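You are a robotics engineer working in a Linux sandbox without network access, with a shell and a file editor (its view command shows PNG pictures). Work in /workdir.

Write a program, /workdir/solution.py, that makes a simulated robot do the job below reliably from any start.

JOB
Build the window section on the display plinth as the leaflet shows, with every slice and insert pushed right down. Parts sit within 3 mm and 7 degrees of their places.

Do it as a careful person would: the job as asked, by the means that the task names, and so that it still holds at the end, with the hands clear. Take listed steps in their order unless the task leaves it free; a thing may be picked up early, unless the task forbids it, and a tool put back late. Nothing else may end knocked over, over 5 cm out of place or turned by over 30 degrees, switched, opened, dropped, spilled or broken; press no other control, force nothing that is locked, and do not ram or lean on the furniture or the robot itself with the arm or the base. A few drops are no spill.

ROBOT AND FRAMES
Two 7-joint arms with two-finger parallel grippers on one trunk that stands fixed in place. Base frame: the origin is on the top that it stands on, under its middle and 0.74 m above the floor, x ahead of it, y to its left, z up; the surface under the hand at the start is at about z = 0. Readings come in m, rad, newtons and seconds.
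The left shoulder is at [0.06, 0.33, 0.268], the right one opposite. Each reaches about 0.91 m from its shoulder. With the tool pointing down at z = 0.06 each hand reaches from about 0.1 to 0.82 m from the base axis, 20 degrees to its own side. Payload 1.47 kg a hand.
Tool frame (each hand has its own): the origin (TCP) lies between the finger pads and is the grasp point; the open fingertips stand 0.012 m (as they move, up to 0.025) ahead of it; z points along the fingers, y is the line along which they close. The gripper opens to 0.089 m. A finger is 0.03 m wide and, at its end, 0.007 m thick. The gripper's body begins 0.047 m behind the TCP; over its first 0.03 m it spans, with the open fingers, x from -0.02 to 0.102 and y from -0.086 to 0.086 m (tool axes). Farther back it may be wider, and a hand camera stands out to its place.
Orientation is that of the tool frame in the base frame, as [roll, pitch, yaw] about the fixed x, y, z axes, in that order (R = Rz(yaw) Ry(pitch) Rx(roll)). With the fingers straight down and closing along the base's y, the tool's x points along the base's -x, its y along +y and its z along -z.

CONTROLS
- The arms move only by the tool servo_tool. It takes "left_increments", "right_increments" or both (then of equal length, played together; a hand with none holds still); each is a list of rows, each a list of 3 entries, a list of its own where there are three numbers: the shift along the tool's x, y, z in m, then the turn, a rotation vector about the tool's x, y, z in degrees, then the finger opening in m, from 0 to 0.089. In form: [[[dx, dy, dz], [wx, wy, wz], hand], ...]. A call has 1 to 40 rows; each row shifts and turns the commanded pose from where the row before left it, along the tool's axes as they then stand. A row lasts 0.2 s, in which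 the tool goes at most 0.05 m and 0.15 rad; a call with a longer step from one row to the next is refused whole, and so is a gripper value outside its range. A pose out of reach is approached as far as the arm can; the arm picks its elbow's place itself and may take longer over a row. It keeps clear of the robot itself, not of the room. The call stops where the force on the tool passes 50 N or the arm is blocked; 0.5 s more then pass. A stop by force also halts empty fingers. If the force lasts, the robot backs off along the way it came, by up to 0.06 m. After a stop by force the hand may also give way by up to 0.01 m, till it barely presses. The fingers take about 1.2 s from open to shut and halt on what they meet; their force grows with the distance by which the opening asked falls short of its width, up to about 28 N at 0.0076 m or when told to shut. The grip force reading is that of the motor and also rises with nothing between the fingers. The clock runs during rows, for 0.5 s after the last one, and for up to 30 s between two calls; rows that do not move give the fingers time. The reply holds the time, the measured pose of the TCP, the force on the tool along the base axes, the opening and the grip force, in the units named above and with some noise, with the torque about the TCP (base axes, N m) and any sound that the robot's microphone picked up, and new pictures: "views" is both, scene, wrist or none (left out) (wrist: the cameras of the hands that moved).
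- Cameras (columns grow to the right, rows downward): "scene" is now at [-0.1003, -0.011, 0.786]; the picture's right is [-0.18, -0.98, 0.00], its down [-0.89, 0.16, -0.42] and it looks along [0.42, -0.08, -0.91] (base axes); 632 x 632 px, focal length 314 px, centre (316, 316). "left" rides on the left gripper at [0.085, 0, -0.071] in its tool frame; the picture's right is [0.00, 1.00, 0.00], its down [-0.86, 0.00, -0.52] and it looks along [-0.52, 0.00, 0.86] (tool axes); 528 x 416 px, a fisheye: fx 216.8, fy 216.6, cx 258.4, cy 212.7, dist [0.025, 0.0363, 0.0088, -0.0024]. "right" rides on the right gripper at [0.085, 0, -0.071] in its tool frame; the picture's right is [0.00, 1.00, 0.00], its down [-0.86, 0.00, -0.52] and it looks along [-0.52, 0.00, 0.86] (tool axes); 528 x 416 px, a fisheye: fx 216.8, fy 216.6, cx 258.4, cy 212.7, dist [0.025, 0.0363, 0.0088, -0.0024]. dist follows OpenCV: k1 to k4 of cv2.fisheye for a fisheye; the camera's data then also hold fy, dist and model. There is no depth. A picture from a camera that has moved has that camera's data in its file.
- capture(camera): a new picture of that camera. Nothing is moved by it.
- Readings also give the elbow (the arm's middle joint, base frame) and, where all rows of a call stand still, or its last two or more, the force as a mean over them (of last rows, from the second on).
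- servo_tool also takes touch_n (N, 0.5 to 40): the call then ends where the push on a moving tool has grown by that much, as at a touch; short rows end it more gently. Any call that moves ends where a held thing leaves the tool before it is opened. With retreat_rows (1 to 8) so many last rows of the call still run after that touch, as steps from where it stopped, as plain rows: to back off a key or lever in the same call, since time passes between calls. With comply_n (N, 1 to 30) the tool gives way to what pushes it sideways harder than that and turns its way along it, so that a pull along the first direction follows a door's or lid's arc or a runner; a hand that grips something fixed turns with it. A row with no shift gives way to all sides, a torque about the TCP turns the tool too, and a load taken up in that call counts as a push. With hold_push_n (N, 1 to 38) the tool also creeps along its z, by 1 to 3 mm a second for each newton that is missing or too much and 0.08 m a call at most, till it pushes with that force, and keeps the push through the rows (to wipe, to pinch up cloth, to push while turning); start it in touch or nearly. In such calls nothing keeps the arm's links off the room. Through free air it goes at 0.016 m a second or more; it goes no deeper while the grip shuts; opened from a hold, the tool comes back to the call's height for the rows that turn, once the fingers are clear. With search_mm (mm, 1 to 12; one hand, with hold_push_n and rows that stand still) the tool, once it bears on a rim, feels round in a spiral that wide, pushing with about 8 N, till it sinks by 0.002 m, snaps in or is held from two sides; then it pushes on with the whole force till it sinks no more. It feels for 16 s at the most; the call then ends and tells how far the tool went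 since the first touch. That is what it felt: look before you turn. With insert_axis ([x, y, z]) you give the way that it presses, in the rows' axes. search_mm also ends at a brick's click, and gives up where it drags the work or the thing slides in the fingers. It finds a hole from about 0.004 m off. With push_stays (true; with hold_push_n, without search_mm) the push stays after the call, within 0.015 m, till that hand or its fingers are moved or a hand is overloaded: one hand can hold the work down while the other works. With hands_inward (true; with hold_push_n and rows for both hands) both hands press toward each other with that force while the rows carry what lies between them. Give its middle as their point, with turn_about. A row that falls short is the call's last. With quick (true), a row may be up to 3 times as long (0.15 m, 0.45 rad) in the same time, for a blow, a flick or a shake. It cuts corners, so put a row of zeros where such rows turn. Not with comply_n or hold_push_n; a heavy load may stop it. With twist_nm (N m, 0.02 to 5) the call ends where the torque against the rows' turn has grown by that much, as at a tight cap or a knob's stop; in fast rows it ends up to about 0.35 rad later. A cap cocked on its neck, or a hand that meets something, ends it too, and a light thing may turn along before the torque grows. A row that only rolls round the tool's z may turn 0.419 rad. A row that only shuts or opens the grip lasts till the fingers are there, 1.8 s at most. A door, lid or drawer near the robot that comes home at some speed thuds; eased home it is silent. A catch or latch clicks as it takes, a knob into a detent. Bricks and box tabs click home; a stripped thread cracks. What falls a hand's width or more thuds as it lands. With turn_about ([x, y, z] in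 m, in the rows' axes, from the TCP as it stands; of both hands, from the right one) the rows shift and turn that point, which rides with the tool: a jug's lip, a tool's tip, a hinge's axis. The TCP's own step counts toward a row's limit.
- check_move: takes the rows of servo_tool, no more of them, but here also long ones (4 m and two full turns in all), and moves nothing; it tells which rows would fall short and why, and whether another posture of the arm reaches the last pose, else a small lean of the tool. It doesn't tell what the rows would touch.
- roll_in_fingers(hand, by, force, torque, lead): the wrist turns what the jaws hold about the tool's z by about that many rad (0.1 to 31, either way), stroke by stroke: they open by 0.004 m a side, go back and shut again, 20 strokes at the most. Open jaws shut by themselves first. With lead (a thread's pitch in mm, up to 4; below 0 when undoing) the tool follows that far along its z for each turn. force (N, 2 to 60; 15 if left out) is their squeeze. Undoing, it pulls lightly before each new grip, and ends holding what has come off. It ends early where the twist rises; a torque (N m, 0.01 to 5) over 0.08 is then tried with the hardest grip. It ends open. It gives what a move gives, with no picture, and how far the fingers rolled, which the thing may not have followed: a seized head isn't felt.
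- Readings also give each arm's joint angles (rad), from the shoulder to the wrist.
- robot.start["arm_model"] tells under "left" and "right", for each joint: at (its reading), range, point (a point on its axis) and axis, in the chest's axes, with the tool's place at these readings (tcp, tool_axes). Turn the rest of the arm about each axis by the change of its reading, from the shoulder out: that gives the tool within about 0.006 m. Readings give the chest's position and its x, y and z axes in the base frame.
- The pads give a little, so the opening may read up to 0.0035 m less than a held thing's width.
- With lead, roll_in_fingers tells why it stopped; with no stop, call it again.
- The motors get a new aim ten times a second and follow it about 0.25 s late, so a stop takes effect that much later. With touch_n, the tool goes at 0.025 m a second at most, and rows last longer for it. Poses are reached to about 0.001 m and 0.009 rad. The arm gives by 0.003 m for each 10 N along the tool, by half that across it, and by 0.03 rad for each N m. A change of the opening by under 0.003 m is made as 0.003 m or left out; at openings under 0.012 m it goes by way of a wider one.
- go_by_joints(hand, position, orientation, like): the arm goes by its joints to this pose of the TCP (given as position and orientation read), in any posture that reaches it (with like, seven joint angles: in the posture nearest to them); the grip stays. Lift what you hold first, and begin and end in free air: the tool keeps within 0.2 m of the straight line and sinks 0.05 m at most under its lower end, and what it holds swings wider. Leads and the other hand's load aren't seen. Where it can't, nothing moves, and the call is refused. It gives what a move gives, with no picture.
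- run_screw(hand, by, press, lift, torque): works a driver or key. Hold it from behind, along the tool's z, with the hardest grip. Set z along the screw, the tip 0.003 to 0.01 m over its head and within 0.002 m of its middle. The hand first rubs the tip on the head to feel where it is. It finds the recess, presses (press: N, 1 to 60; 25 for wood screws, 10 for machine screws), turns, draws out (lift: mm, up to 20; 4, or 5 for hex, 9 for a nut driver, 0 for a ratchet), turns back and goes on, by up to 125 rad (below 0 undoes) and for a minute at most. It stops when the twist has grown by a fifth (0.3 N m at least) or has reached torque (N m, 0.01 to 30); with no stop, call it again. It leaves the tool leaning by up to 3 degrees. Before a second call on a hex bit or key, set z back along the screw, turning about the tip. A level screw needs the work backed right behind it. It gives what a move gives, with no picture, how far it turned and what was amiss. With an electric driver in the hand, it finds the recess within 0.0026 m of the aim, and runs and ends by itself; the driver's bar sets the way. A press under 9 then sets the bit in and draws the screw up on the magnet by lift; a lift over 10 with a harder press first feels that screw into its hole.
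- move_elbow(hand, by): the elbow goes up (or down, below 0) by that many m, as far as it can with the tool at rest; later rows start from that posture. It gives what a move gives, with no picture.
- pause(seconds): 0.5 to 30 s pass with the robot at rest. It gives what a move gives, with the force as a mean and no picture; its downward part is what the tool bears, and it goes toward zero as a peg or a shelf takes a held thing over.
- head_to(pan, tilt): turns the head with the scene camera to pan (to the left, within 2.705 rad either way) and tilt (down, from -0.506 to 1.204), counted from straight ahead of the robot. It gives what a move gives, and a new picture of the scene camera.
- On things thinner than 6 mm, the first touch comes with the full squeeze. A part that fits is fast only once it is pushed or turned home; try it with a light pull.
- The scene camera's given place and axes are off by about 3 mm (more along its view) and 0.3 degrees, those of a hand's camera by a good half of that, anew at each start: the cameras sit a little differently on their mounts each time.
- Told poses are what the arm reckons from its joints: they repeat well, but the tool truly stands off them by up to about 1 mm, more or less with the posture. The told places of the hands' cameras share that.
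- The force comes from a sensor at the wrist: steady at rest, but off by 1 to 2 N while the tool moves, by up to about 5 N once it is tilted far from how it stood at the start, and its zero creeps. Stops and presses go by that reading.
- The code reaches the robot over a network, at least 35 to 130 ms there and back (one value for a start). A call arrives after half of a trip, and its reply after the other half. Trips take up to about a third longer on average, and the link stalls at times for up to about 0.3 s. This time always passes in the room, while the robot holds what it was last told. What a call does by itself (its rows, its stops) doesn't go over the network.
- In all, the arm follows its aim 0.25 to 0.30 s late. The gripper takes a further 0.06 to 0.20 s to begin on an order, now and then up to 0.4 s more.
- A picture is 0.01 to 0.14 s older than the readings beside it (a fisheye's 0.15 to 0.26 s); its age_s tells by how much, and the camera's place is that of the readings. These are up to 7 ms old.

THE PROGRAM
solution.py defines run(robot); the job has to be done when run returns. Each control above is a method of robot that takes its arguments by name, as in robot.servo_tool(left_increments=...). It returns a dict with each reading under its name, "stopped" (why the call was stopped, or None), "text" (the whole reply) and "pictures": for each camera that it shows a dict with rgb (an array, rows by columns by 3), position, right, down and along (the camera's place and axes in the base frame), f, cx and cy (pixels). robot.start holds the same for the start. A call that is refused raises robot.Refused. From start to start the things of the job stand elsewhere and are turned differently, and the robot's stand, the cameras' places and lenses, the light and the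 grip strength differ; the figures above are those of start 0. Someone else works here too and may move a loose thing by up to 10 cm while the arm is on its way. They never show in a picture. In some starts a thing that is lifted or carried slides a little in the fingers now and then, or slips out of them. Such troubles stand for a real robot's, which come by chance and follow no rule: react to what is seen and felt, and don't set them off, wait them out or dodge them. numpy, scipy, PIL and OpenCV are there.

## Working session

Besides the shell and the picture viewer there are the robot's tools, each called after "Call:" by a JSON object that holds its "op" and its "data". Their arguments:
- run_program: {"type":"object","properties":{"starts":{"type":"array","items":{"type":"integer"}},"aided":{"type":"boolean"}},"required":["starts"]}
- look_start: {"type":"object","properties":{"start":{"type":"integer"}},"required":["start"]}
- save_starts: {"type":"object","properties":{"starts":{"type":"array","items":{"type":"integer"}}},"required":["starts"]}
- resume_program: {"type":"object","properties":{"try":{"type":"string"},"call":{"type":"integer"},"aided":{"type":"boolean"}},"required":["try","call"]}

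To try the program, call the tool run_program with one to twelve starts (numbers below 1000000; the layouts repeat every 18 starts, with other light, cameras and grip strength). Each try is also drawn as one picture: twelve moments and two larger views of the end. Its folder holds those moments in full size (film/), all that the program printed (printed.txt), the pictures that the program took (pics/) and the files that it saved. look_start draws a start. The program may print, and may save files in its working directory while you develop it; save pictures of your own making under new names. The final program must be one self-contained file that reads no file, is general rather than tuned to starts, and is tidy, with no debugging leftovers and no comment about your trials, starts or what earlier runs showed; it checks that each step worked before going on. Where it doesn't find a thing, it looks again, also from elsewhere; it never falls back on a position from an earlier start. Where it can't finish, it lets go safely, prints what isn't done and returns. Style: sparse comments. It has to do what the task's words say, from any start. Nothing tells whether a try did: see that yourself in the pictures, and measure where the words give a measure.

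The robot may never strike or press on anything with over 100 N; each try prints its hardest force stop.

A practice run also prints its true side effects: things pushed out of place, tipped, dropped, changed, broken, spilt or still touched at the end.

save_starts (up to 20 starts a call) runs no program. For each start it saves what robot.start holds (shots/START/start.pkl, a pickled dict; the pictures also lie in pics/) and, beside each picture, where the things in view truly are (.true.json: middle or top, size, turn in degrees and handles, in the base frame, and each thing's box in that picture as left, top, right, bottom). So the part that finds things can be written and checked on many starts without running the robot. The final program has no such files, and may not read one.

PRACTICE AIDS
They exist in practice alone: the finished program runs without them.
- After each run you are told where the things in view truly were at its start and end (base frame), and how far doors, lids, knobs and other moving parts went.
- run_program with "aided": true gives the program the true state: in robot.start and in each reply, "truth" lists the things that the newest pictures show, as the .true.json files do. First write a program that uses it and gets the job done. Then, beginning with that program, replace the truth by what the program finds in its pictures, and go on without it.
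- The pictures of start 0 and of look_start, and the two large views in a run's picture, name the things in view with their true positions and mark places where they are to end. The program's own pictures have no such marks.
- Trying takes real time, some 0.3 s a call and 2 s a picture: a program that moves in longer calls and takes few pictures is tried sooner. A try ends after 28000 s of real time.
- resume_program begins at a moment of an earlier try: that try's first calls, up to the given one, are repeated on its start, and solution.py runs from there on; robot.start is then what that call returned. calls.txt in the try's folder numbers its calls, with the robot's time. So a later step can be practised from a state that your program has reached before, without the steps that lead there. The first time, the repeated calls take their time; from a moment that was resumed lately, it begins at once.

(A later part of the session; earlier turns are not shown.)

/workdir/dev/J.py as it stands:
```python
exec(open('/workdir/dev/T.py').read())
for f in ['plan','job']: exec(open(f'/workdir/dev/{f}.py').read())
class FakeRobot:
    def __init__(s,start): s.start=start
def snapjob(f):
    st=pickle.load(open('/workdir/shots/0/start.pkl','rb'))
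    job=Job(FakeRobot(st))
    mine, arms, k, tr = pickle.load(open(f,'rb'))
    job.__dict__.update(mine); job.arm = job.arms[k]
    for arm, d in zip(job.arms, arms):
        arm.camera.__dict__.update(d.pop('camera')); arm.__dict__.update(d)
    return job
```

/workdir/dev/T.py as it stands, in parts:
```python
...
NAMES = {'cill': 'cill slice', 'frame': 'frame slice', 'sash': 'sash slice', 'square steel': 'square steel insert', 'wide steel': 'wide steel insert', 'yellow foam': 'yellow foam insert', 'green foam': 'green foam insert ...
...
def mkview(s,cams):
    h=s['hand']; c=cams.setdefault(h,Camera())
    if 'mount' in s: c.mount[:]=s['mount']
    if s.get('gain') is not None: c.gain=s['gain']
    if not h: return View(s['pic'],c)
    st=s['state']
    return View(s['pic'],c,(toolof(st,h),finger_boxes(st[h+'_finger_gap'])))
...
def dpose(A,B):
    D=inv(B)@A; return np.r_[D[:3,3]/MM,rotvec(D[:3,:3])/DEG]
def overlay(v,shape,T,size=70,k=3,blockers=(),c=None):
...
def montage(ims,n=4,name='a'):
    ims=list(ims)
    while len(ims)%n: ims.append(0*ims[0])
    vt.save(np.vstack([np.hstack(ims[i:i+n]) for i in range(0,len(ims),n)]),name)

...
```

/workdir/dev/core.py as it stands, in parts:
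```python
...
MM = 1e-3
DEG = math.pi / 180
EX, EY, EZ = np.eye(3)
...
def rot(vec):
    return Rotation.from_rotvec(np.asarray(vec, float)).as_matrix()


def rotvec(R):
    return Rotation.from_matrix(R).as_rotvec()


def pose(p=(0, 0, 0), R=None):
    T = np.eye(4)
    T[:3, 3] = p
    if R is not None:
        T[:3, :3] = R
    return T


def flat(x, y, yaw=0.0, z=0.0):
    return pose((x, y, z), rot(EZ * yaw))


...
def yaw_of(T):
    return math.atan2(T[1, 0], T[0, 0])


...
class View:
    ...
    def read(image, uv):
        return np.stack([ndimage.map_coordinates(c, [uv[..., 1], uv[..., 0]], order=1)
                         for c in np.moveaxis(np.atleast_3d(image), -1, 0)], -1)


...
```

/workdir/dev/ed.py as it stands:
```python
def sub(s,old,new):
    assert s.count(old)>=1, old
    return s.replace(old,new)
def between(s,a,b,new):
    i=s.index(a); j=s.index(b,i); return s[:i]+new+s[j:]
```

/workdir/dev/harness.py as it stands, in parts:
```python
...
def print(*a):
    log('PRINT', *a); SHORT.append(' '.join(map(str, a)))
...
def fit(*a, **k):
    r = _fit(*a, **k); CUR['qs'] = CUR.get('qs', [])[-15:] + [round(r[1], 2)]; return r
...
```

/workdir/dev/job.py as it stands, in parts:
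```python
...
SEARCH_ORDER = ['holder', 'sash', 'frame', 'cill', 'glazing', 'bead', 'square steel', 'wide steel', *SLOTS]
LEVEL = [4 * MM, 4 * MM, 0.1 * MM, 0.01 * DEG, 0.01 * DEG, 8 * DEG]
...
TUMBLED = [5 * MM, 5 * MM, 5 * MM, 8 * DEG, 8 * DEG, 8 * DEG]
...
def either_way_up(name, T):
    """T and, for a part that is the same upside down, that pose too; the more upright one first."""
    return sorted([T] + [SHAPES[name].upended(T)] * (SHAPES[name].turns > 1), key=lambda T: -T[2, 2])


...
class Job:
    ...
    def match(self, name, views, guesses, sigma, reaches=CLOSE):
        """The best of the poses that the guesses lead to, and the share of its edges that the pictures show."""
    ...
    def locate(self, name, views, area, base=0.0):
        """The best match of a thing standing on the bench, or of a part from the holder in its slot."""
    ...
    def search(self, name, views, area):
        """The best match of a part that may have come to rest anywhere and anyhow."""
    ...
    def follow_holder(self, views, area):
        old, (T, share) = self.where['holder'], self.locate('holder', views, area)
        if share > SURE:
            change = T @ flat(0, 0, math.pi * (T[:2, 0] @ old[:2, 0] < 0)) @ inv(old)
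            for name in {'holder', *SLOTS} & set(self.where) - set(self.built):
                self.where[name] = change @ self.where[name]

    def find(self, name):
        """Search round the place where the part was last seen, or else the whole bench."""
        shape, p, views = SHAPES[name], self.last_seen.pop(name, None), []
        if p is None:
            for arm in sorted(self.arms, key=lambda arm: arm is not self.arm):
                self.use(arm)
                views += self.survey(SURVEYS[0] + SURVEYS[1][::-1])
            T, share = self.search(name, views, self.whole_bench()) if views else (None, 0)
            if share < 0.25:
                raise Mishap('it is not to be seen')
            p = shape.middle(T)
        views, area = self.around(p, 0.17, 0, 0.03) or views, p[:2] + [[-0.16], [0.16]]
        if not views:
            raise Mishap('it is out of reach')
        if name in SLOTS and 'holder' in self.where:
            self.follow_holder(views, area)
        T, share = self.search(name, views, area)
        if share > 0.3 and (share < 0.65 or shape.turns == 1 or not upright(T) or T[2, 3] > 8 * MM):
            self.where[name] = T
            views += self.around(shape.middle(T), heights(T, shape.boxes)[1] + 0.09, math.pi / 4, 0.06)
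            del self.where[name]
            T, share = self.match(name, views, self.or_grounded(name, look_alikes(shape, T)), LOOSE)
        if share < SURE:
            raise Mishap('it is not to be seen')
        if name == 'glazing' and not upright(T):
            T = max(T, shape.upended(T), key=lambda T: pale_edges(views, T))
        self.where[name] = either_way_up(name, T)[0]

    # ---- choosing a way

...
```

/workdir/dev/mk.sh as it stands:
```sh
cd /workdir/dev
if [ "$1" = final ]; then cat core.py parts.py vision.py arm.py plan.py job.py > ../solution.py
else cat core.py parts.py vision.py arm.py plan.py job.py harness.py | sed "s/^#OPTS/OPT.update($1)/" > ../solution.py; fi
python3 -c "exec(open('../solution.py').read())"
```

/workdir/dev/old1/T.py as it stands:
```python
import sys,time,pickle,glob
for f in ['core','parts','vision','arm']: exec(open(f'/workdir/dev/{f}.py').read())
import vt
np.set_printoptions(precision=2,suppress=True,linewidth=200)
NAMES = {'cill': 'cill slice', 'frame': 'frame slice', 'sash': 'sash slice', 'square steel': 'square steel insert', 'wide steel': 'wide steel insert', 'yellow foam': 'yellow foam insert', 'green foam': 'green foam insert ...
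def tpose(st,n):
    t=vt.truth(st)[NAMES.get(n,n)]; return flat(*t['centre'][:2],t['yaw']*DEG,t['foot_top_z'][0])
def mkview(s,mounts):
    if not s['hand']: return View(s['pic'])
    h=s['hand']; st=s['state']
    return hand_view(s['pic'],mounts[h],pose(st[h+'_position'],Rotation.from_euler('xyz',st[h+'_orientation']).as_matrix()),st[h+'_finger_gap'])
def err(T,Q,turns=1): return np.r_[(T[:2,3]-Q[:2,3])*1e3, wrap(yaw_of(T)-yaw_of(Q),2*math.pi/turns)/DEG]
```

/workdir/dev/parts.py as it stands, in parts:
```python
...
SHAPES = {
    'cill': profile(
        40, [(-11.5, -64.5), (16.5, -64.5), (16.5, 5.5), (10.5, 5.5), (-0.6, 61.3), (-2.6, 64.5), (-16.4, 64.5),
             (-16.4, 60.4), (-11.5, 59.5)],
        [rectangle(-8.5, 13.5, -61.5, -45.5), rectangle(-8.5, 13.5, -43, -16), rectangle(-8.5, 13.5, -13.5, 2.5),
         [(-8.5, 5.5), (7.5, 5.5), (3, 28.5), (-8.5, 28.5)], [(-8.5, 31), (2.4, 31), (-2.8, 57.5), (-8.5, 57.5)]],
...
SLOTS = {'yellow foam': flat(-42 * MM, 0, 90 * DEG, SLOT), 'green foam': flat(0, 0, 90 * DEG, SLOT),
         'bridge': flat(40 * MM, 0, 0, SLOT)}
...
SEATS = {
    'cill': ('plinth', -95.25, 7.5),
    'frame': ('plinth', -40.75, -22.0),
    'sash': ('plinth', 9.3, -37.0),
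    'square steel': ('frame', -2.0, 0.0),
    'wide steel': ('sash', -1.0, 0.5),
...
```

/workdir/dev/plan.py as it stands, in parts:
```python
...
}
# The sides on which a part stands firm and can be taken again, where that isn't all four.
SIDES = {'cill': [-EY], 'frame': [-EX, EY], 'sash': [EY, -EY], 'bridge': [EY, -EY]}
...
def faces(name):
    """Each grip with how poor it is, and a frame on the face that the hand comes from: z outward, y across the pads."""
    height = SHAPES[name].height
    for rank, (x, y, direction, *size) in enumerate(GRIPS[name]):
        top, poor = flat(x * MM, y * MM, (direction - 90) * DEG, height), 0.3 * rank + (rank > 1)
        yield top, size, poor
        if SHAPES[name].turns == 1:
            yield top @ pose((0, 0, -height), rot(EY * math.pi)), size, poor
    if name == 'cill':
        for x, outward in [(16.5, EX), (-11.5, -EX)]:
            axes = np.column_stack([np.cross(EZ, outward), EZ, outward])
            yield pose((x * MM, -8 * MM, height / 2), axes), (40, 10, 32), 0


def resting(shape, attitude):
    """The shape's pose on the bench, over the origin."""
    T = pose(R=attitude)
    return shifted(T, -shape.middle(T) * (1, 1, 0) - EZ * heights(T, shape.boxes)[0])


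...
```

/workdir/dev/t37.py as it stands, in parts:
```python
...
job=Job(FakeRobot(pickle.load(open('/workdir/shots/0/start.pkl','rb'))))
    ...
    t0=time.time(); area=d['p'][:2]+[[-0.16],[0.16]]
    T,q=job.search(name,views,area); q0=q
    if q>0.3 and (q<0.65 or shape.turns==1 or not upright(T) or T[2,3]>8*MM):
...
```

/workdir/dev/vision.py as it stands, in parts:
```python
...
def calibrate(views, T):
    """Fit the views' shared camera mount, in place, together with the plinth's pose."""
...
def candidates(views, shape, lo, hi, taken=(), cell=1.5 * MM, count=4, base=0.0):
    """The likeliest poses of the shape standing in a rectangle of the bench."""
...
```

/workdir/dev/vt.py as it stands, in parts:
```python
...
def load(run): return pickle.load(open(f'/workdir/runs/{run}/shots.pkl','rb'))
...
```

```bash
cd /workdir/dev; python3 - <<'E'
from ed import *
s=open('plan.py').read()
s=sub(s,"# The sides on which","""# Where the fingers can span a lying slice from cut face to cut face: x, y on a wall and its outward direction.
END_GRIPS = {'cill': [(16.5, -8, 0), (-11.5, -8, 180)],
             'frame': [(17, -7, 0), (-37, 0, 180), (-10, 35, 90), (-10, -35, 270)],
             'sash': [(23, -7, 0), (-25, 6, 180), (0, 34, 90), (0, -34, 270)]}
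# The sides on which""")
s=between(s,"    if name == 'cill':\n        for x, outward","def resting","""    for x, y, direction in END_GRIPS.get(name, []):
        wall = flat(x * MM, y * MM, direction * DEG, height / 2) @ pose(R=np.column_stack([EY, EZ, EX]))
        yield wall, (height / MM, 10, height / MM - 8), 0


""")
open('plan.py','w').write(s)
s=open('job.py').read()
s=sub(s,"""    def find(self, name):""","""    def follow_neighbours(self, views, area):
        \"\"\"A part that fell may have nudged those that stand by.\"\"\"
        for name in set(self.where) & set(SEATS) - {*self.built, *SLOTS}:
            p = self.where[name][:2, 3]
            if np.all((area[0] < p) & (p < area[1])):
                T, share = self.locate(name, views, p + [[-0.04], [0.04]])
                self.where[name] = T if share > 0.55 else self.where[name]

    def find(self, name):""")
s=sub(s,"""            self.follow_holder(views, area)
""","""            self.follow_holder(views, area)
        self.follow_neighbours(views, area)
""")
open('job.py','w').write(s)
s=open('t37.py').read()
s=s.replace("    T,q=job.search(","    W=dict(job.where); job.built=[n for n in W if n in SEATS and W[n][2,3]>0.01]; job.follow_neighbours(views,area); print(*[f'moved {n} {dpose(job.where[n],W[n])}' for n in W if np.abs(dpose(job.where[n],W[n])).max()>2.5],end='')\n    T,q=job.search(")
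open('t44.py','w').write(s)
E
python3 t44.py 131; sed -n '/^def faces/,/^def resting/p' plan.py
```

```text
131 040_start65 frame q 0.67 0.67 err [ 0.5 -0.4 -0. ] -y tilt 90/90 v4 213s 6s n 303 | 14.1 r w50 0>0 -y s0 
def faces(name):
    """Each grip with how poor it is, and a frame on the face that the hand comes from: z outward, y across the pads."""
    height = SHAPES[name].height
    for rank, (x, y, direction, *size) in enumerate(GRIPS[name]):
        top, poor = flat(x * MM, y * MM, (direction - 90) * DEG, height), 0.3 * rank + (rank > 1)
        yield top, size, poor
        if SHAPES[name].turns == 1:
            yield top @ pose((0, 0, -height), rot(EY * math.pi)), size, poor
    for x, y, direction in END_GRIPS.get(name, []):
        wall = flat(x * MM, y * MM, direction * DEG, height / 2) @ pose(R=np.column_stack([EY, EZ, EX]))
        yield wall, (height / MM, 10, height / MM - 8), 0


def resting(shape, attitude):
```

```bash
cd /workdir/dev; python3 - <<'E'
from ed import *
s=open('job.py').read()
s=sub(s,"""        self.follow_neighbours(views, area)
""","")
s=sub(s,"""        self.where[name] = either_way_up(name, T)[0]
""","""        self.where[name] = either_way_up(name, T)[0]
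        self.follow_neighbours(name, views)
""")
s=between(s,"    def follow_neighbours(","    def find(self","""    def follow_neighbours(self, fallen, views):
        \"\"\"A part that fell may have nudged those that stand by.\"\"\"
        for name in SEARCH_ORDER:
            if name in SEATS and name in self.where and name not in [fallen, *self.built, *SLOTS]:
                p = self.where[name][:2, 3]
                if np.linalg.norm(p - self.where[fallen][:2, 3]) < 0.14:
                    T, share = self.locate(name, views, p + [[-0.04], [0.04]])
                    self.where[name] = T if share > 0.5 else self.where[name]

""")
open('job.py','w').write(s)
E
cat > t44.py <<'E'
exec(open('J.py').read())
E=pickle.load(open('../v/eps.pkl','rb')); d=E[131]
job=Job(FakeRobot(pickle.load(open('/workdir/shots/0/start.pkl','rb'))))
cams={}; views=[mkview(s,cams) for s in d['first']]; job.where=dict(d['first'][0]['where']); t=d['t']; shape=SHAPES['frame']
T=flat(*t['centre'][:2],120*DEG)@resting(shape,rot(np.cross(EZ,EY)*math.pi/2)); job.where['frame'],q=job.match('frame',views,[T],TUMBLED); print(q)
W=dict(job.where); job.built=['cill']; job.follow_neighbours('frame',views)
for n in W: print(n,dpose(job.where[n],W[n]))
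print(job.locate('glazing',views,W['glazing'][:2,3]+[[-0.04],[0.04]]))
E
python3 t44.py; sleep 420; cat ../v/r1.txt ../v/r2.txt | wc -l
```

```text
0.6664827382130205
leaflet [-0.  0.  0. -0. -0. -0.]
plinth [-0. -0.  0. -0. -0.  0.]
holder [ 0. -0.  0.  0. -0. -0.]
sash [ 0.  0.  0.  0.  0. -0.]
glazing [-9.6  4.4 -0.1 -0.   0.  -2.4]
bead [ 0.1  0.2 -0.  -0.   0.  -1.7]
square steel [ 0.5 -0.4 -0.  -0.   0.  -0.1]
wide steel [ 0.  0. -0.  0. -0. -0.]
yellow foam [ 0.  0.  0.  0. -0. -0.]
green foam [-0. -0.  0.  0. -0.  0.]
bridge [ 0.  0.  0.  0. -0.  0.]
cill [ 0.  0.  0. -0. -0. -0.]
frame [-0.  0.  0. -0. -0.  0.]
(array([[-1. , -0.2, -0. ,  0.4],
       [ 0.2, -1. , -0. , -0.2],
       [-0. , -0. ,  1. , -0. ],
       [ 0. ,  0. ,  0. ,  1. ]]), 0.5657910183083716)
86
```

```bash
cd /workdir/dev; cat core.py parts.py vision.py arm.py plan.py job.py > /tmp/f.py; awk 'length>120{print FILENAME": "FNR": "length}' /tmp/f.py; python3 -m pyflakes /tmp/f.py 2>&1 | head; python3 - <<'E'
import re,ast
s=open('/tmp/f.py').read(); t=ast.parse(s)
names=set()
for n in ast.walk(t):
    if isinstance(n,(ast.FunctionDef,ast.ClassDef)): names.add(n.name)
for n in t.body:
    if isinstance(n,ast.Assign):
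        for x in ast.walk(n.targets[0]):
            if isinstance(x,ast.Name): names.add(x.id)
print([n for n in names if len(re.findall(r'\b'+n+r'\b',s))<2], len(s.splitlines()))
E
sleep 540; cat ../v/r1.txt ../v/r2.txt | wc -l
```

```text
python3.13: No module named pyflakes
['run'] 1639
116
```

```bash
cd /workdir/dev; while pgrep -f t37.py >/dev/null; do sleep 5; done; cat > flt.py <<'E'
import sys,re
for l in sys.stdin:
    m=re.search(r'q (\S+) (\S+) err \[(.*?)\].*tilt (\d+)/(\d+).* n (\d+)',l)
    if not m: print(l[:150]); continue
    e=max(abs(float(x)) for x in m[3].split()); a,b=int(m[4]),int(m[5])
    if float(m[1])<0.5 or float(m[2])<0.55 or e>2.5 or min(abs(a-b),abs(180-a-b))>5 or m[6]=='0': print(l[:140].rstrip())
E
cat ../v/r1.txt ../v/r2.txt | sort -n | sed 's/_start/_/' | python3 flt.py; sh mk.sh ""
```

```text
20 031_4 bridge q 0.61 0.62 err [0.6 0.2 0.1] +x tilt 93/90 v6 22s 1s n 0
49 035_3 glazing q 0.49 0.50 err [-0.2  0.7 -0.4] -z tilt 180/180 v8 255s 1s n 363 | 17.5 r w28 45>-45 +x s0
105 039_55 sash q 0.39 0.40 err [ -1.3 -13.2   1.7] +y tilt 58/90 v4 83s 2s n 527 | 5.6 l w68 -43>15 +z s0
113 039_63 sash q 0.65 0.91 err [ -4.9 -10.4 -33.1] -z tilt 180/132 v4 80s 3s n 761 | 19.7 l w68 -45>45 +y s0
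131 040_65 frame q 0.66 0.67 err [ 0.5 -0.5 -0. ] -y tilt 90/90 v4 105s 2s n 0
```

```bash
cd /workdir/runs/040_start66; ls | head -20; ls film | head -20; tail -3 printed.txt | cut -c1-300; du -sh /workdir/runs; df -h /workdir | tail -1
```

```text
calls.txt
film
film.png
log.txt
pics
printed.txt
shots.pkl
snap_cill_61_92.4.pkl
snap_frame_119_211.5.pkl
snap_sash_189_311.5.pkl
solution.py
00_0s.png
01_23s.png
02_41s.png
03_67s.png
04_92s.png
05_138s.png
06_178s.png
07_209s.png
08_260s.png
09_329s.png
10_385s.png
11_470s.png
cill: the lift was cut short; FORCED frame; frame: the lift was cut short; FORCED sash; sash: the lift was cut short; sash: it is not where it was | built 3 real 643
5.3G	/workdir/runs
/dev/vda        252G  7.6G   74G  10% /
```

Call:
{"op": "run_program", "data": {"starts": [72,73,74,75,76,77,78,79], "aided": true}}

```text
start 72: the program ran to its end; ended at 172 s after 94 calls; force stops 0; side effects: none; picture: runs/041_start72/film.png
truly, at the start (base frame, m): cill slice middle [0.3, 0.052, 0.02], turned -63.0 degrees; frame slice middle [0.193, -0.376, 0.025], turned 104.0 degrees; sash slice middle [0.066, 0.163, 0.03], turned -20.0 degrees; bead slice middle [0.306, -0.45, 0.045], turned -81.0 degrees; glazing slice middle [0.381, -0.364, 0.038], turned -142.0 degrees; square steel insert middle [0.401, -0.465, 0.037], turned 31.0 degrees; wide steel insert middle [0.353, 0.256, 0.042], turned -18.0 degrees; yellow foam insert middle [0.416, -0.071, 0.04], turned 3.0 degrees; green foam insert middle [0.418, -0.113, 0.045], turned 3.0 degrees; blue glazing bridge middle [0.421, -0.153, 0.052], turned -87.0 degrees; leaflet middle [0.584, -0.181, 0.133], turned -94.0 degrees; insert holder middle [0.418, -0.113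, 0.011], turned -87.0 degrees; display plinth middle [0.26, -0.15, 0.016], turned -90.0 degrees
truly, at the end (base frame, m): cill slice middle [0.284, 0.042, 0.02], turned -76.0 degrees; frame slice middle [0.193, -0.376, 0.025], turned 104.0 degrees; sash slice middle [0.066, 0.163, 0.03], turned -20.0 degrees; bead slice middle [0.306, -0.45, 0.045], turned -81.0 degrees; glazing slice middle [0.381, -0.364, 0.038], turned -142.0 degrees; square steel insert middle [0.401, -0.465, 0.037], turned 31.0 degrees; wide steel insert middle [0.353, 0.256, 0.042], turned -18.0 degrees; yellow foam insert middle [0.416, -0.071, 0.04], turned 3.0 degrees; green foam insert middle [0.418, -0.113, 0.045], turned 3.0 degrees; blue glazing bridge middle [0.421, -0.153, 0.052], turned -87.0 degrees; insert holder middle [0.418, -0.113, 0.011], turned -87.0 degrees; display plinth middle [0.26, -0.15, 0.016], turned -90.0 degrees; leaflet middle [0.584, -0.181, 0.133], turned -94.0 degrees
cill: the lift was cut short; olution.py", line 1309, in find
    T, share = self.match(name, views, self.or_grounded(name, look_alikes(shape, T)), LOOSE)
               ~~~~~~~~~~^^^^^^^^^^^^^^^^^^^^^^^^^^^^^^^^^^^^^^^^^^^^^^^^^^^^^^^^^^^^^^^^^^^
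  File "solution.py", line 1704, in new
    r = old(self, *a, **k); after(self, r, before, *a); return r
                            ~~~~~^^^^^^^^^^^^^^^^^^^^^
  File "solution.py", line 1707, in _match
    if sys._getframe(2).f_code.co_name not in ('locate', 'search') and r[0] is not None: log('  match', sys._getframe(2).f_code.co_name, name, len(views), 'q', float(r[1]), 'moved', dpose(r[0], guesses[0]), vs(name, r[0]))
                                                                                                                                                                                                  ~~~~~~~^^^
TypeError: 'generator' object is not subscriptable
 | built 0 real 246

start 73: the program ran to its end; ended at 786 s after 545 calls; force stops 0; side effects: none; picture: runs/041_start73/film.png
truly, at the start (base frame, m): cill slice middle [0.313, 0.069, 0.02], turned -54.0 degrees; frame slice middle [0.231, -0.336, 0.025], turned 17.0 degrees; sash slice middle [0.344, 0.197, 0.03], turned -162.0 degrees; bead slice middle [0.353, -0.409, 0.045], turned -66.0 degrees; glazing slice middle [0.436, -0.366, 0.038], turned 157.0 degrees; square steel insert middle [0.295, -0.538, 0.037], turned 152.0 degrees; wide steel insert middle [0.378, 0.35, 0.042], turned 65.0 degrees; yellow foam insert middle [0.516, -0.043, 0.04], turned 5.0 degrees; green foam insert middle [0.52, -0.085, 0.045], turned 5.0 degrees; blue glazing bridge middle [0.523, -0.125, 0.052], turned -85.0 degrees; display plinth middle [0.36, -0.15, 0.016], turned -90.0 degrees; insert holder middle [0.52, -0.085, 0.011], turned -85.0 degrees; leaflet middle [0.693, -0.207, 0.133], turned -93.0 degrees
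truly, at the end (base frame, m): cill slice middle [0.368, -0.055, 0.038], turned -90.0 degrees; frame slice middle [0.339, -0.108, 0.043], turned -91.0 degrees; sash slice middle [0.324, -0.159, 0.048], turned -90.0 degrees; bead slice middle [0.301, -0.193, 0.063], turned -88.0 degrees; glazing slice middle [0.328, -0.224, 0.056], turned -90.0 degrees; square steel insert middle [0.339, -0.106, 0.055], turned 179.0 degrees; wide steel insert middle [0.325, -0.158, 0.061], turned 90.0 degrees; yellow foam insert middle [0.314, -0.098, 0.053], turned 89.0 degrees; green foam insert middle [0.299, -0.157, 0.058], turned 90.0 degrees; blue glazing bridge middle [0.326, -0.186, 0.065], turned -91.0 degrees
 | built 10 real 969

start 74: the program ran to its end; ended at 774 s after 511 calls; force stops 0; side effects: none; picture: runs/041_start74/film.png
truly, at the start (base frame, m): cill slice middle [0.343, 0.138, 0.02], turned -54.0 degrees; frame slice middle [0.223, -0.317, 0.025], turned 177.0 degrees; sash slice middle [0.08, 0.166, 0.03], turned 82.0 degrees; bead slice middle [0.102, -0.425, 0.045], turned -121.0 degrees; glazing slice middle [0.345, -0.265, 0.038], turned 137.0 degrees; square steel insert middle [0.318, -0.382, 0.037], turned 46.0 degrees; wide steel insert middle [0.268, 0.315, 0.042], turned -112.0 degrees; yellow foam insert middle [0.328, -0.085, 0.04], turned -6.0 degrees; green foam insert middle [0.324, -0.127, 0.045], turned -6.0 degrees; blue glazing bridge middle [0.32, -0.167, 0.052], turned -96.0 degrees; leaflet middle [0.503, -0.229, 0.133], turned -92.0 degrees; insert holder middle [0.324, -0.127, 0.011], turned -96.0 degrees; display plinth middle [0.16, -0.1, 0.016], turned -90.0 degrees
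truly, at the end (base frame, m): cill slice middle [0.167, -0.004, 0.038], turned -90.0 degrees; frame slice middle [0.138, -0.059, 0.043], turned -90.0 degrees; sash slice middle [0.123, -0.108, 0.048], turned -90.0 degrees; bead slice middle [0.102, -0.425, 0.045], turned -121.0 degrees; glazing slice middle [0.126, -0.174, 0.056], turned -90.0 degrees; square steel insert middle [0.139, -0.056, 0.055], turned 90.0 degrees; wide steel insert middle [0.123, -0.108, 0.061], turned -90.0 degrees; yellow foam insert middle [0.113, -0.048, 0.053], turned 90.0 degrees; green foam insert middle [0.098, -0.107, 0.058], turned 90.0 degrees; blue glazing bridge middle [0.127, -0.135, 0.065], turned -90.0 degrees; display plinth middle [0.16, -0.1, 0.016], turned -90.0 degrees
bead: the fingers missed it; olution.py", line 1309, in find
    T, share = self.match(name, views, self.or_grounded(name, look_alikes(shape, T)), LOOSE)
               ~~~~~~~~~~^^^^^^^^^^^^^^^^^^^^^^^^^^^^^^^^^^^^^^^^^^^^^^^^^^^^^^^^^^^^^^^^^^^
  File "solution.py", line 1704, in new
    r = old(self, *a, **k); after(self, r, before, *a); return r
                            ~~~~~^^^^^^^^^^^^^^^^^^^^^
  File "solution.py", line 1707, in _match
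    if sys._getframe(2).f_code.co_name not in ('locate', 'search') and r[0] is not None: log('  match', sys._getframe(2).f_code.co_name, name, len(views), 'q', float(r[1]), 'moved', dpose(r[0], guesses[0]), vs(name, r[0]))
                                                                                                                                                                                                  ~~~~~~~^^^
TypeError: 'generator' object is not subscriptable
 | built 9 real 942

start 75: the program ran to its end; ended at 737 s after 497 calls; force stops 0; side effects: none; picture: runs/041_start75/film.png
truly, at the start (base frame, m): cill slice middle [0.297, 0.078, 0.02], turned -57.0 degrees; frame slice middle [0.285, -0.384, 0.025], turned 80.0 degrees; sash slice middle [0.388, 0.241, 0.03], turned -56.0 degrees; bead slice middle [0.358, -0.453, 0.045], turned -91.0 degrees; glazing slice middle [0.555, -0.292, 0.038], turned -90.0 degrees; square steel insert middle [0.433, -0.504, 0.037], turned -10.0 degrees; wide steel insert middle [0.339, 0.328, 0.042], turned -179.0 degrees; yellow foam insert middle [0.534, -0.091, 0.04], turned -4.0 degrees; green foam insert middle [0.531, -0.133, 0.045], turned -4.0 degrees; blue glazing bridge middle [0.528, -0.172, 0.052], turned -94.0 degrees; display plinth middle [0.36, -0.15, 0.016], turned -90.0 degrees; insert holder middle [0.531, -0.133, 0.011], turned -94.0 degrees; leaflet middle [0.698, -0.039, 0.133], turned -94.0 degrees
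truly, at the end (base frame, m): cill slice middle [0.368, -0.054, 0.038], turned -90.0 degrees; frame slice middle [0.339, -0.109, 0.043], turned -89.0 degrees; sash slice middle [0.324, -0.158, 0.049], turned -90.0 degrees; bead slice middle [0.301, -0.193, 0.063], turned -90.0 degrees; glazing slice middle [0.328, -0.223, 0.056], turned -89.0 degrees; square steel insert middle [0.339, -0.107, 0.055], turned 1.0 degrees; wide steel insert middle [0.325, -0.157, 0.061], turned 90.0 degrees; yellow foam insert middle [0.314, -0.099, 0.053], turned 91.0 degrees; green foam insert middle [0.3, -0.157, 0.058], turned 90.0 degrees; blue glazing bridge middle [0.328, -0.185, 0.065], turned -90.0 degrees
 | built 10 real 923

start 76: the program ran to its end; ended at 87 s after 61 calls; force stops 0; side effects: none; picture: runs/041_start76/film.png
truly, at the start (base frame, m): cill slice middle [0.366, 0.111, 0.02], turned -97.0 degrees; frame slice middle [0.225, -0.304, 0.025], turned 6.0 degrees; sash slice middle [0.127, 0.205, 0.03], turned -88.0 degrees; bead slice middle [0.385, -0.446, 0.045], turned -122.0 degrees; glazing slice middle [0.407, -0.327, 0.038], turned 6.0 degrees; square steel insert middle [0.266, -0.401, 0.037], turned 31.0 degrees; wide steel insert middle [0.438, 0.26, 0.042], turned -11.0 degrees; yellow foam insert middle [0.465, -0.028, 0.04], turned 0.0 degrees; green foam insert middle [0.465, -0.07, 0.045], turned 0.0 degrees; blue glazing bridge middle [0.465, -0.11, 0.052], turned -90.0 degrees; leaflet middle [0.631, -0.091, 0.133], turned -84.0 degrees; insert holder middle [0.465, -0.07, 0.011], turned -90.0 degrees; display plinth middle [0.31, -0.1, 0.016], turned -90.0 degrees
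truly, at the end (base frame, m): cill slice middle [0.366, 0.111, 0.02], turned -97.0 degrees; frame slice middle [0.225, -0.304, 0.025], turned 6.0 degrees; sash slice middle [0.127, 0.205, 0.03], turned -88.0 degrees; bead slice middle [0.385, -0.446, 0.045], turned -122.0 degrees; glazing slice middle [0.407, -0.327, 0.038], turned 6.0 degrees; square steel insert middle [0.266, -0.401, 0.037], turned 31.0 degrees; wide steel insert middle [0.438, 0.26, 0.042], turned -11.0 degrees; yellow foam insert middle [0.465, -0.028, 0.04], turned 0.0 degrees; green foam insert middle [0.465, -0.07, 0.045], turned 0.0 degrees; blue glazing bridge middle [0.465, -0.11, 0.052], turned -90.0 degrees; display plinth middle [0.31, -0.1, 0.016], turned -90.0 degrees; insert holder middle [0.465, -0.07, 0.011], turned -90.0 degrees; leaflet middle [0.631, -0.091, 0.133], turned -84.0 degrees
Stopped: the plinth is not to be seen | built 0 real 77

start 77: the program ran to its end; ended at 767 s after 506 calls; force stops 0; side effects: none; picture: runs/041_start77/film.png
truly, at the start (base frame, m): cill slice middle [0.539, 0.015, 0.02], turned -105.0 degrees; frame slice middle [0.351, -0.411, 0.025], turned 4.0 degrees; sash slice middle [0.209, 0.236, 0.03], turned -152.0 degrees; bead slice middle [0.415, -0.506, 0.045], turned -124.0 degrees; glazing slice middle [0.482, -0.388, 0.038], turned -108.0 degrees; square steel insert middle [0.504, -0.475, 0.037], turned -80.0 degrees; wide steel insert middle [0.424, 0.316, 0.042], turned 79.0 degrees; yellow foam insert middle [0.529, -0.072, 0.04], turned -3.0 degrees; green foam insert middle [0.526, -0.114, 0.045], turned -3.0 degrees; blue glazing bridge middle [0.524, -0.154, 0.052], turned -93.0 degrees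; display plinth middle [0.36, -0.15, 0.016], turned -90.0 degrees; insert holder middle [0.526, -0.114, 0.011], turned -93.0 degrees; leaflet middle [0.694, -0.266, 0.133], turned -95.0 degrees
truly, at the end (base frame, m): cill slice middle [0.368, -0.055, 0.038], turned -90.0 degrees; frame slice middle [0.339, -0.109, 0.043], turned -90.0 degrees; sash slice middle [0.324, -0.158, 0.048], turned -90.0 degrees; bead slice middle [0.3, -0.193, 0.063], turned -90.0 degrees; glazing slice middle [0.328, -0.224, 0.056], turned -90.0 degrees; square steel insert middle [0.339, -0.106, 0.055], turned -90.0 degrees; wide steel insert middle [0.324, -0.158, 0.061], turned 90.0 degrees; yellow foam insert middle [0.314, -0.098, 0.053], turned 90.0 degrees; green foam insert middle [0.299, -0.157, 0.058], turned 90.0 degrees; blue glazing bridge middle [0.327, -0.185, 0.065], turned -90.0 degrees
 | built 10 real 947

start 78: the program ran to its end; ended at 233 s after 142 calls; force stops 0; side effects: none; picture: runs/041_start78/film.png
truly, at the start (base frame, m): cill slice middle [0.386, 0.189, 0.02], turned -101.0 degrees; frame slice middle [0.249, -0.248, 0.025], turned 109.0 degrees; sash slice middle [0.175, 0.133, 0.03], turned 144.0 degrees; bead slice middle [0.446, -0.331, 0.045], turned -78.0 degrees; glazing slice middle [0.319, -0.339, 0.038], turned 161.0 degrees; square steel insert middle [0.44, -0.416, 0.037], turned 120.0 degrees; wide steel insert middle [0.36, 0.373, 0.042], turned -47.0 degrees; yellow foam insert middle [0.546, -0.044, 0.04], turned -3.0 degrees; green foam insert middle [0.544, -0.086, 0.045], turned -3.0 degrees; blue glazing bridge middle [0.542, -0.126, 0.052], turned -93.0 degrees; display plinth middle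 [0.36, -0.05, 0.016], turned -90.0 degrees; insert holder middle [0.544, -0.086, 0.011], turned -93.0 degrees; leaflet middle [0.709, 0.076, 0.133], turned -89.0 degrees
truly, at the end (base frame, m): cill slice middle [0.368, 0.045, 0.038], turned -90.0 degrees; frame slice middle [0.338, -0.009, 0.043], turned -90.0 degrees; sash slice middle [0.182, 0.082, 0.03], turned 145.0 degrees; bead slice middle [0.446, -0.331, 0.045], turned -78.0 degrees; glazing slice middle [0.319, -0.339, 0.038], turned 161.0 degrees; square steel insert middle [0.44, -0.416, 0.037], turned 120.0 degrees; yellow foam insert middle [0.546, -0.044, 0.04], turned -3.0 degrees; green foam insert middle [0.544, -0.086, 0.045], turned -3.0 degrees; blue glazing bridge middle [0.542, -0.126, 0.052], turned -93.0 degrees; display plinth middle [0.36, -0.05, 0.016], turned -90.0 degrees; insert holder middle [0.544, -0.086, 0.011], turned -93.0 degrees
sash: it is not where it was; olution.py", line 1309, in find
    T, share = self.match(name, views, self.or_grounded(name, look_alikes(shape, T)), LOOSE)
               ~~~~~~~~~~^^^^^^^^^^^^^^^^^^^^^^^^^^^^^^^^^^^^^^^^^^^^^^^^^^^^^^^^^^^^^^^^^^^
  File "solution.py", line 1704, in new
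    r = old(self, *a, **k); after(self, r, before, *a); return r
                            ~~~~~^^^^^^^^^^^^^^^^^^^^^
  File "solution.py", line 1707, in _match
    if sys._getframe(2).f_code.co_name not in ('locate', 'search') and r[0] is not None: log('  match', sys._getframe(2).f_code.co_name, name, len(views), 'q', float(r[1]), 'moved', dpose(r[0], guesses[0]), vs(name, r[0]))
                                                                                                                                                                                                  ~~~~~~~^^^
TypeError: 'generator' object is not subscriptable
 | built 2 real 322

start 79: the program ran to its end; ended at 678 s after 454 calls; force stops 0; side effects: none; picture: runs/041_start79/film.png
truly, at the start (base frame, m): cill slice middle [0.361, 0.108, 0.02], turned -97.0 degrees; frame slice middle [0.253, -0.344, 0.025], turned 114.0 degrees; sash slice middle [0.215, 0.174, 0.03], turned -111.0 degrees; bead slice middle [0.405, -0.411, 0.045], turned -91.0 degrees; glazing slice middle [0.507, -0.242, 0.038], turned 47.0 degrees; square steel insert middle [0.445, -0.481, 0.037], turned 7.0 degrees; wide steel insert middle [0.47, 0.207, 0.042], turned 66.0 degrees; yellow foam insert middle [0.497, -0.077, 0.04], turned 8.0 degrees; green foam insert middle [0.502, -0.119, 0.045], turned 8.0 degrees; blue glazing bridge middle [0.508, -0.158, 0.052], turned -82.0 degrees; display plinth middle [0.31, -0.1, 0.016], turned -90.0 degrees; insert holder middle [0.502, -0.119, 0.011], turned -82.0 degrees; leaflet middle [0.663, -0.151, 0.133], turned -89.0 degrees
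truly, at the end (base frame, m): cill slice middle [0.318, -0.004, 0.038], turned -90.0 degrees; frame slice middle [0.289, -0.058, 0.043], turned -90.0 degrees; sash slice middle [0.274, -0.109, 0.048], turned -89.0 degrees; bead slice middle [0.405, -0.411, 0.045], turned -91.0 degrees; glazing slice middle [0.278, -0.173, 0.056], turned -90.0 degrees; square steel insert middle [0.29, -0.056, 0.055], turned 0.0 degrees; wide steel insert middle [0.275, -0.108, 0.06], turned 91.0 degrees; yellow foam insert middle [0.264, -0.048, 0.053], turned 90.0 degrees; green foam insert middle [0.249, -0.108, 0.058], turned 91.0 degrees; blue glazing bridge middle [0.534, -0.237, 0.003], turned 61.0 degrees; insert holder middle [0.503, -0.119, 0.011], turned -82.0 degrees; leaflet middle [0.663, -0.151, 0.133], turned -89.0 degrees; display plinth middle [0.31, -0.1, 0.016], turned -90.0 degrees
bridge: the lift was cut short; olution.py", line 1309, in find
    T, share = self.match(name, views, self.or_grounded(name, look_alikes(shape, T)), LOOSE)
               ~~~~~~~~~~^^^^^^^^^^^^^^^^^^^^^^^^^^^^^^^^^^^^^^^^^^^^^^^^^^^^^^^^^^^^^^^^^^^
  File "solution.py", line 1704, in new
    r = old(self, *a, **k); after(self, r, before, *a); return r
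                            ~~~~~^^^^^^^^^^^^^^^^^^^^^
  File "solution.py", line 1707, in _match
    if sys._getframe(2).f_code.co_name not in ('locate', 'search') and r[0] is not None: log('  match', sys._getframe(2).f_code.co_name, name, len(views), 'q', float(r[1]), 'moved', dpose(r[0], guesses[0]), vs(name, r[0]))
                                                                                                                                                                                                  ~~~~~~~^^^
TypeError: 'generator' object is not subscriptable
 | built 8 real 833
```

```bash
cd /workdir/dev; sed -i "s/float(r\[1\]), 'moved', dpose(r\[0\], guesses\[0\])/float(r[1]), 'moved', dpose(r[0], guesses[0]) if isinstance(guesses, list) else ''/" harness.py; cat ../runs/041_start76/log.txt | cut -c1-200; grep -A8 "\-\-\- bead" ../runs/041_start74/log.txt | cut -c1-200; for r in 73 74 75 77; do grep -A22 "\-\-\- wide" ../runs/041_start$r/log.txt | grep "creep\|inspect" | tail -2 | cut -c1-260; done; cat > t45.py <<'E'
exec(open('J.py').read())
A=pickle.load(open(f'../runs/{sys.argv[1]}/shots.pkl','rb')); ims=[]; shape=SHAPES['plinth']
for h in ('right','left'):
    S=[s for s in A if s['hand']==h and s['tag'].startswith('prepare')]; cams={}
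    if not S: continue
    for s in S: s['mount']=np.eye(4)
    V=[mkview(s,cams) for s in S]; wide=[v for v,s in zip(V,S) if 'survey' in s['tag']][:4]; close=[v for v,s in zip(V,S) if 'circle' in s['tag']]
    middle=S[0]['where']['plinth'][:2,3]; rough=candidates(close,shape,middle-0.03,middle+0.03)[0][1]
    T=calibrate(close+wide,calibrate(close,rough)); print(h,middle/MM,rough[:3,3]/MM,T[:3,3]/MM,yaw_of(T)/DEG,cams[h].mount[:3,3]/MM,rotvec(cams[h].mount[:3,:3])/DEG,cams[h].gain.round(2).tolist(),[round(fit([v],shape,T,LEVEL,(1.5,))[1],2) for v in close],fit(close,shape,T,LEVEL,(1.5,))[1])
    ims+=[overlay(v,shape,T,size=100,k=2) for v in close[:1]+close[-3:]]
montage(ims)
E
python3 t45.py 041_start76
```

```text
[61 87] PRINT Stopped: the plinth is not to be seen
[476 729] --- bead right cost 4.1 w 0.02 lean 30->30 yaw -211->-180 short 11 final True up 1
[478 738]   match take bead 1 q 0.83 moved [ 0.8 -0.1 -0.   0.  -0.   0.8] err [-0.8 -0.5  0.1] yaw 1.1 tilt 0/0
[483 745] PRINT bead: the fingers missed it
[487 745]    no go right [ 101.2 -395.5  170. ] -90 circle
[497 756]    no go right [  71.2 -425.5  170. ] 0 circle
[497 756]   locate bead q 0.71 [ 101.2 -424.8    0. ] err [-0.8  0.2  0. ] yaw 0.2 tilt 0/0
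[497 756]   locate bead q 0.43 [ 114.2 -424.4   18. ] err [12.2  0.6 18. ] yaw 10.6 tilt 0/0
[497 756]   search bead q 0.71 err [-0.8  0.2  0. ] yaw 0.2 tilt 0/0
[501 756]    no go right [ 143.6 -382.4  180. ] -135 circle
[265 398]   match inspect wide steel 1 q 0.68 moved [ 0.  -0.5 -0.3  0.2  0.  -0.1] err [ 0.3  1.6 -0.3] yaw -0.2 tilt 0/1
[294 441]    creep 24.6:-0 22.0:-0 21.0:3 21.0:6 side [-1.9  0.3] xy [0.6 0.6] gap 7.60
[266 429]   match inspect wide steel 1 q 0.65 moved [-0.4  0.7 -0.  -0.7 -0.4  0.4] err [-0.3  1.3 -0. ] yaw 0.4 tilt 1/1
[295 476]    creep 23.4:-0 21.2:0 21.2:5 20.9:11 side [-0.4 -2.2] xy [0.4 0.2] gap 7.60
[257 400]   match inspect wide steel 1 q 0.76 moved [-0.4  0.5 -0.2 -0.2 -0.3 -0.1] err [-0.1 -0.7  0.2] yaw -0.1 tilt 0/1
[286 444]    creep 24.0:0 22.0:0 21.1:4 21.1:8 side [-0.7 -2.5] xy [0. 0.] gap 7.30
[262 413]   match inspect wide steel 1 q 0.74 moved [-0.2 -0.2 -0.3 -0.1 -0.2 -0.2] err [ 0.8  0.5 -0.3] yaw -0.3 tilt 0/1
[291 458]    creep 23.6:0 21.8:1 21.8:5 21.7:11 side [-1.4 -2. ] xy [-0.1  0.4] gap 7.70
right [311. -98.] [ 309.5 -101.     0. ] [309.8 -99.2  -0. ] -90.05339628585455 [ 1.2 -1.1  1.4] [-0.1  0.1  0.1] [1.0, 1.0, 0.9599999785423279] [0.62, 0.7, 0.62, 0.5, 0.65] 0.607194432903283
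left [309.8 -99.2] [311.3 -99.2   0. ] [310.3 -97.5   0. ] -89.7292741059197 [ 1.8 -0.7  1.3] [-0.1  0.1 -0.4] [1.0099999904632568, 1.0, 0.9599999785423279] [0.58, 0.55, 0.46, 0.34, 0.38] 0.4488978267475713grep: warning: stray \ before -
grep: warning: stray \ before -
grep: warning: stray \ before -
grep: warning: stray \ before -
grep: warning: stray \ before -
grep: warning: stray \ before -
grep: warning: stray \ before -
grep: warning: stray \ before -
grep: warning: stray \ before -
grep: warning: stray \ before -
```

View /workdir/v/a.png

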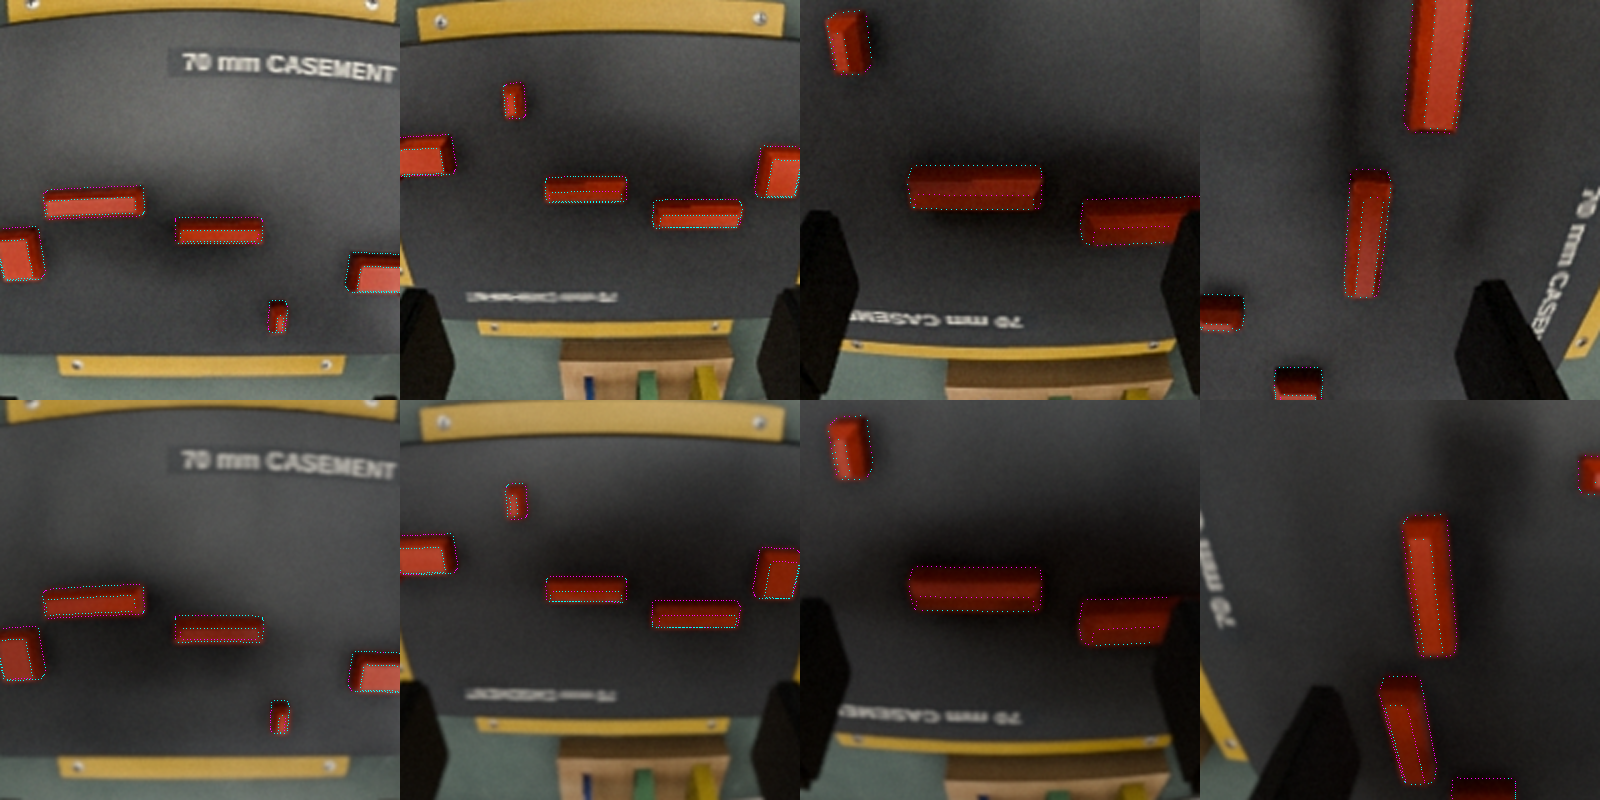

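```bash
cd /workdir/dev; sed -n '477,484p' ../runs/041_start74/calls.txt | cut -c1-250; for r in 73 74 75 77 79; do grep -F -A22 -e "--- wide" ../runs/041_start$r/log.txt | grep "creep" | sed -n 2p | cut -c1-260; done; python3 - <<'E'
exec(open('J.py').read())
A=pickle.load(open('../runs/041_start74/shots.pkl','rb'))
for s in A:
    if 476<s['call']<490: print(s['call'],s['tag'],np.array(s['state']['right_position'])/MM,s['state']['right_contact_force'],s['state']['right_finger_gap'],s['state']['right_joint angles'],s['truth'][NAMES['bead']])
for r in (73,75,77):
    A=pickle.load(open(f'../runs/041_start{r}/shots.pkl','rb')); t=A[-1]['truth']; print([(n,t[NAMES[n]]['foot_top_z'],t[NAMES[n]]['tilt']) for n in SEATS])
E
```

```text
477 737.2 s servo_tool
478 738.0 s servo_tool
479 738.9 s servo_tool
480 740.8 s servo_tool
481 741.6 s servo_tool
482 743.5 s servo_tool
483 744.9 s servo_tool
484 744.9 s check_move
[237 360]    creep 20.2:13 18.2:14 14.4:14 13.0:18 10.6:16 6.6:16 1.5:16 0.3:16 side [0.1 0. ] xy [0.1 0.9] gap 31.90
[237 386]    creep 20.4:12 20.4:16 19.9:19 17.4:18 14.0:18 12.5:24 10.5:24 5.9:23 1.6:23 0.5:24 side [0.8 0.4] xy [-0.6  0.4] gap 31.90
[229 362]    creep 19.1:11 17.1:11 14.5:14 13.5:16 11.4:16 6.4:15 1.8:15 0.5:15 side [0.1 0.6] xy [ 0.  -0.5] gap 32.10
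[230 366]    creep 20.2:11 20.2:16 19.5:18 18.1:19 14.4:20 14.0:25 11.6:26 6.8:25 2.6:25 0.3:25 side [-0.9  0.4] xy [-0.3  0. ] gap 32.00
[230 354]    creep 19.4:11 16.5:11 14.3:13 12.4:14 8.4:13 3.8:14 -0.1:13 side [-0.7  0.4] xy [-0.4  0.6] gap 31.90
478 transfer/transfer/take bead [ 104.1 -425.9  133.9] [-0.4, 0.3, 0.3] 0.0361 [0.216, -1.342, -0.99, 2.882, -0.677, 1.939, 0.571] {'name': 'bead slice', 'centre': [0.102, -0.425, 0.045], 'size': [0.02, 0.022, 0.09], 'yaw': -121.0, 'tilt': 0, 'foot_top_z': [0.0, 0.09]}
[('cill', [0.018, 0.058], 0), ('frame', [0.018, 0.068], 0), ('sash', [0.018, 0.079], 0), ('square steel', [0.018, 0.093], 1), ('wide steel', [0.018, 0.103], 1), ('yellow foam', [0.018, 0.089], 1), ('green foam', [0.018, 0.098], 0), ('glazing', [0.018, 0.093], 0), ('bridge', [0.018, 0.112], 0), ('bead', [0.018, 0.108], 0)]
[('cill', [0.018, 0.058], 0), ('frame', [0.018, 0.069], 0), ('sash', [0.018, 0.079], 1), ('square steel', [0.018, 0.092], 0), ('wide steel', [0.019, 0.103], 1), ('yellow foam', [0.018, 0.088], 1), ('green foam', [0.018, 0.098], 1), ('glazing', [0.018, 0.093], 0), ('bridge', [0.018, 0.112], 0), ('bead', [0.018, 0.108], 0)]
[('cill', [0.018, 0.058], 0), ('frame', [0.018, 0.068], 0), ('sash', [0.018, 0.079], 0), ('square steel', [0.018, 0.092], 0), ('wide steel', [0.018, 0.103], 1), ('yellow foam', [0.018, 0.088], 1), ('green foam', [0.018, 0.098], 0), ('glazing', [0.018, 0.093], 0), ('bridge', [0.018, 0.112], 0), ('bead', [0.018, 0.108], 0)]
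```

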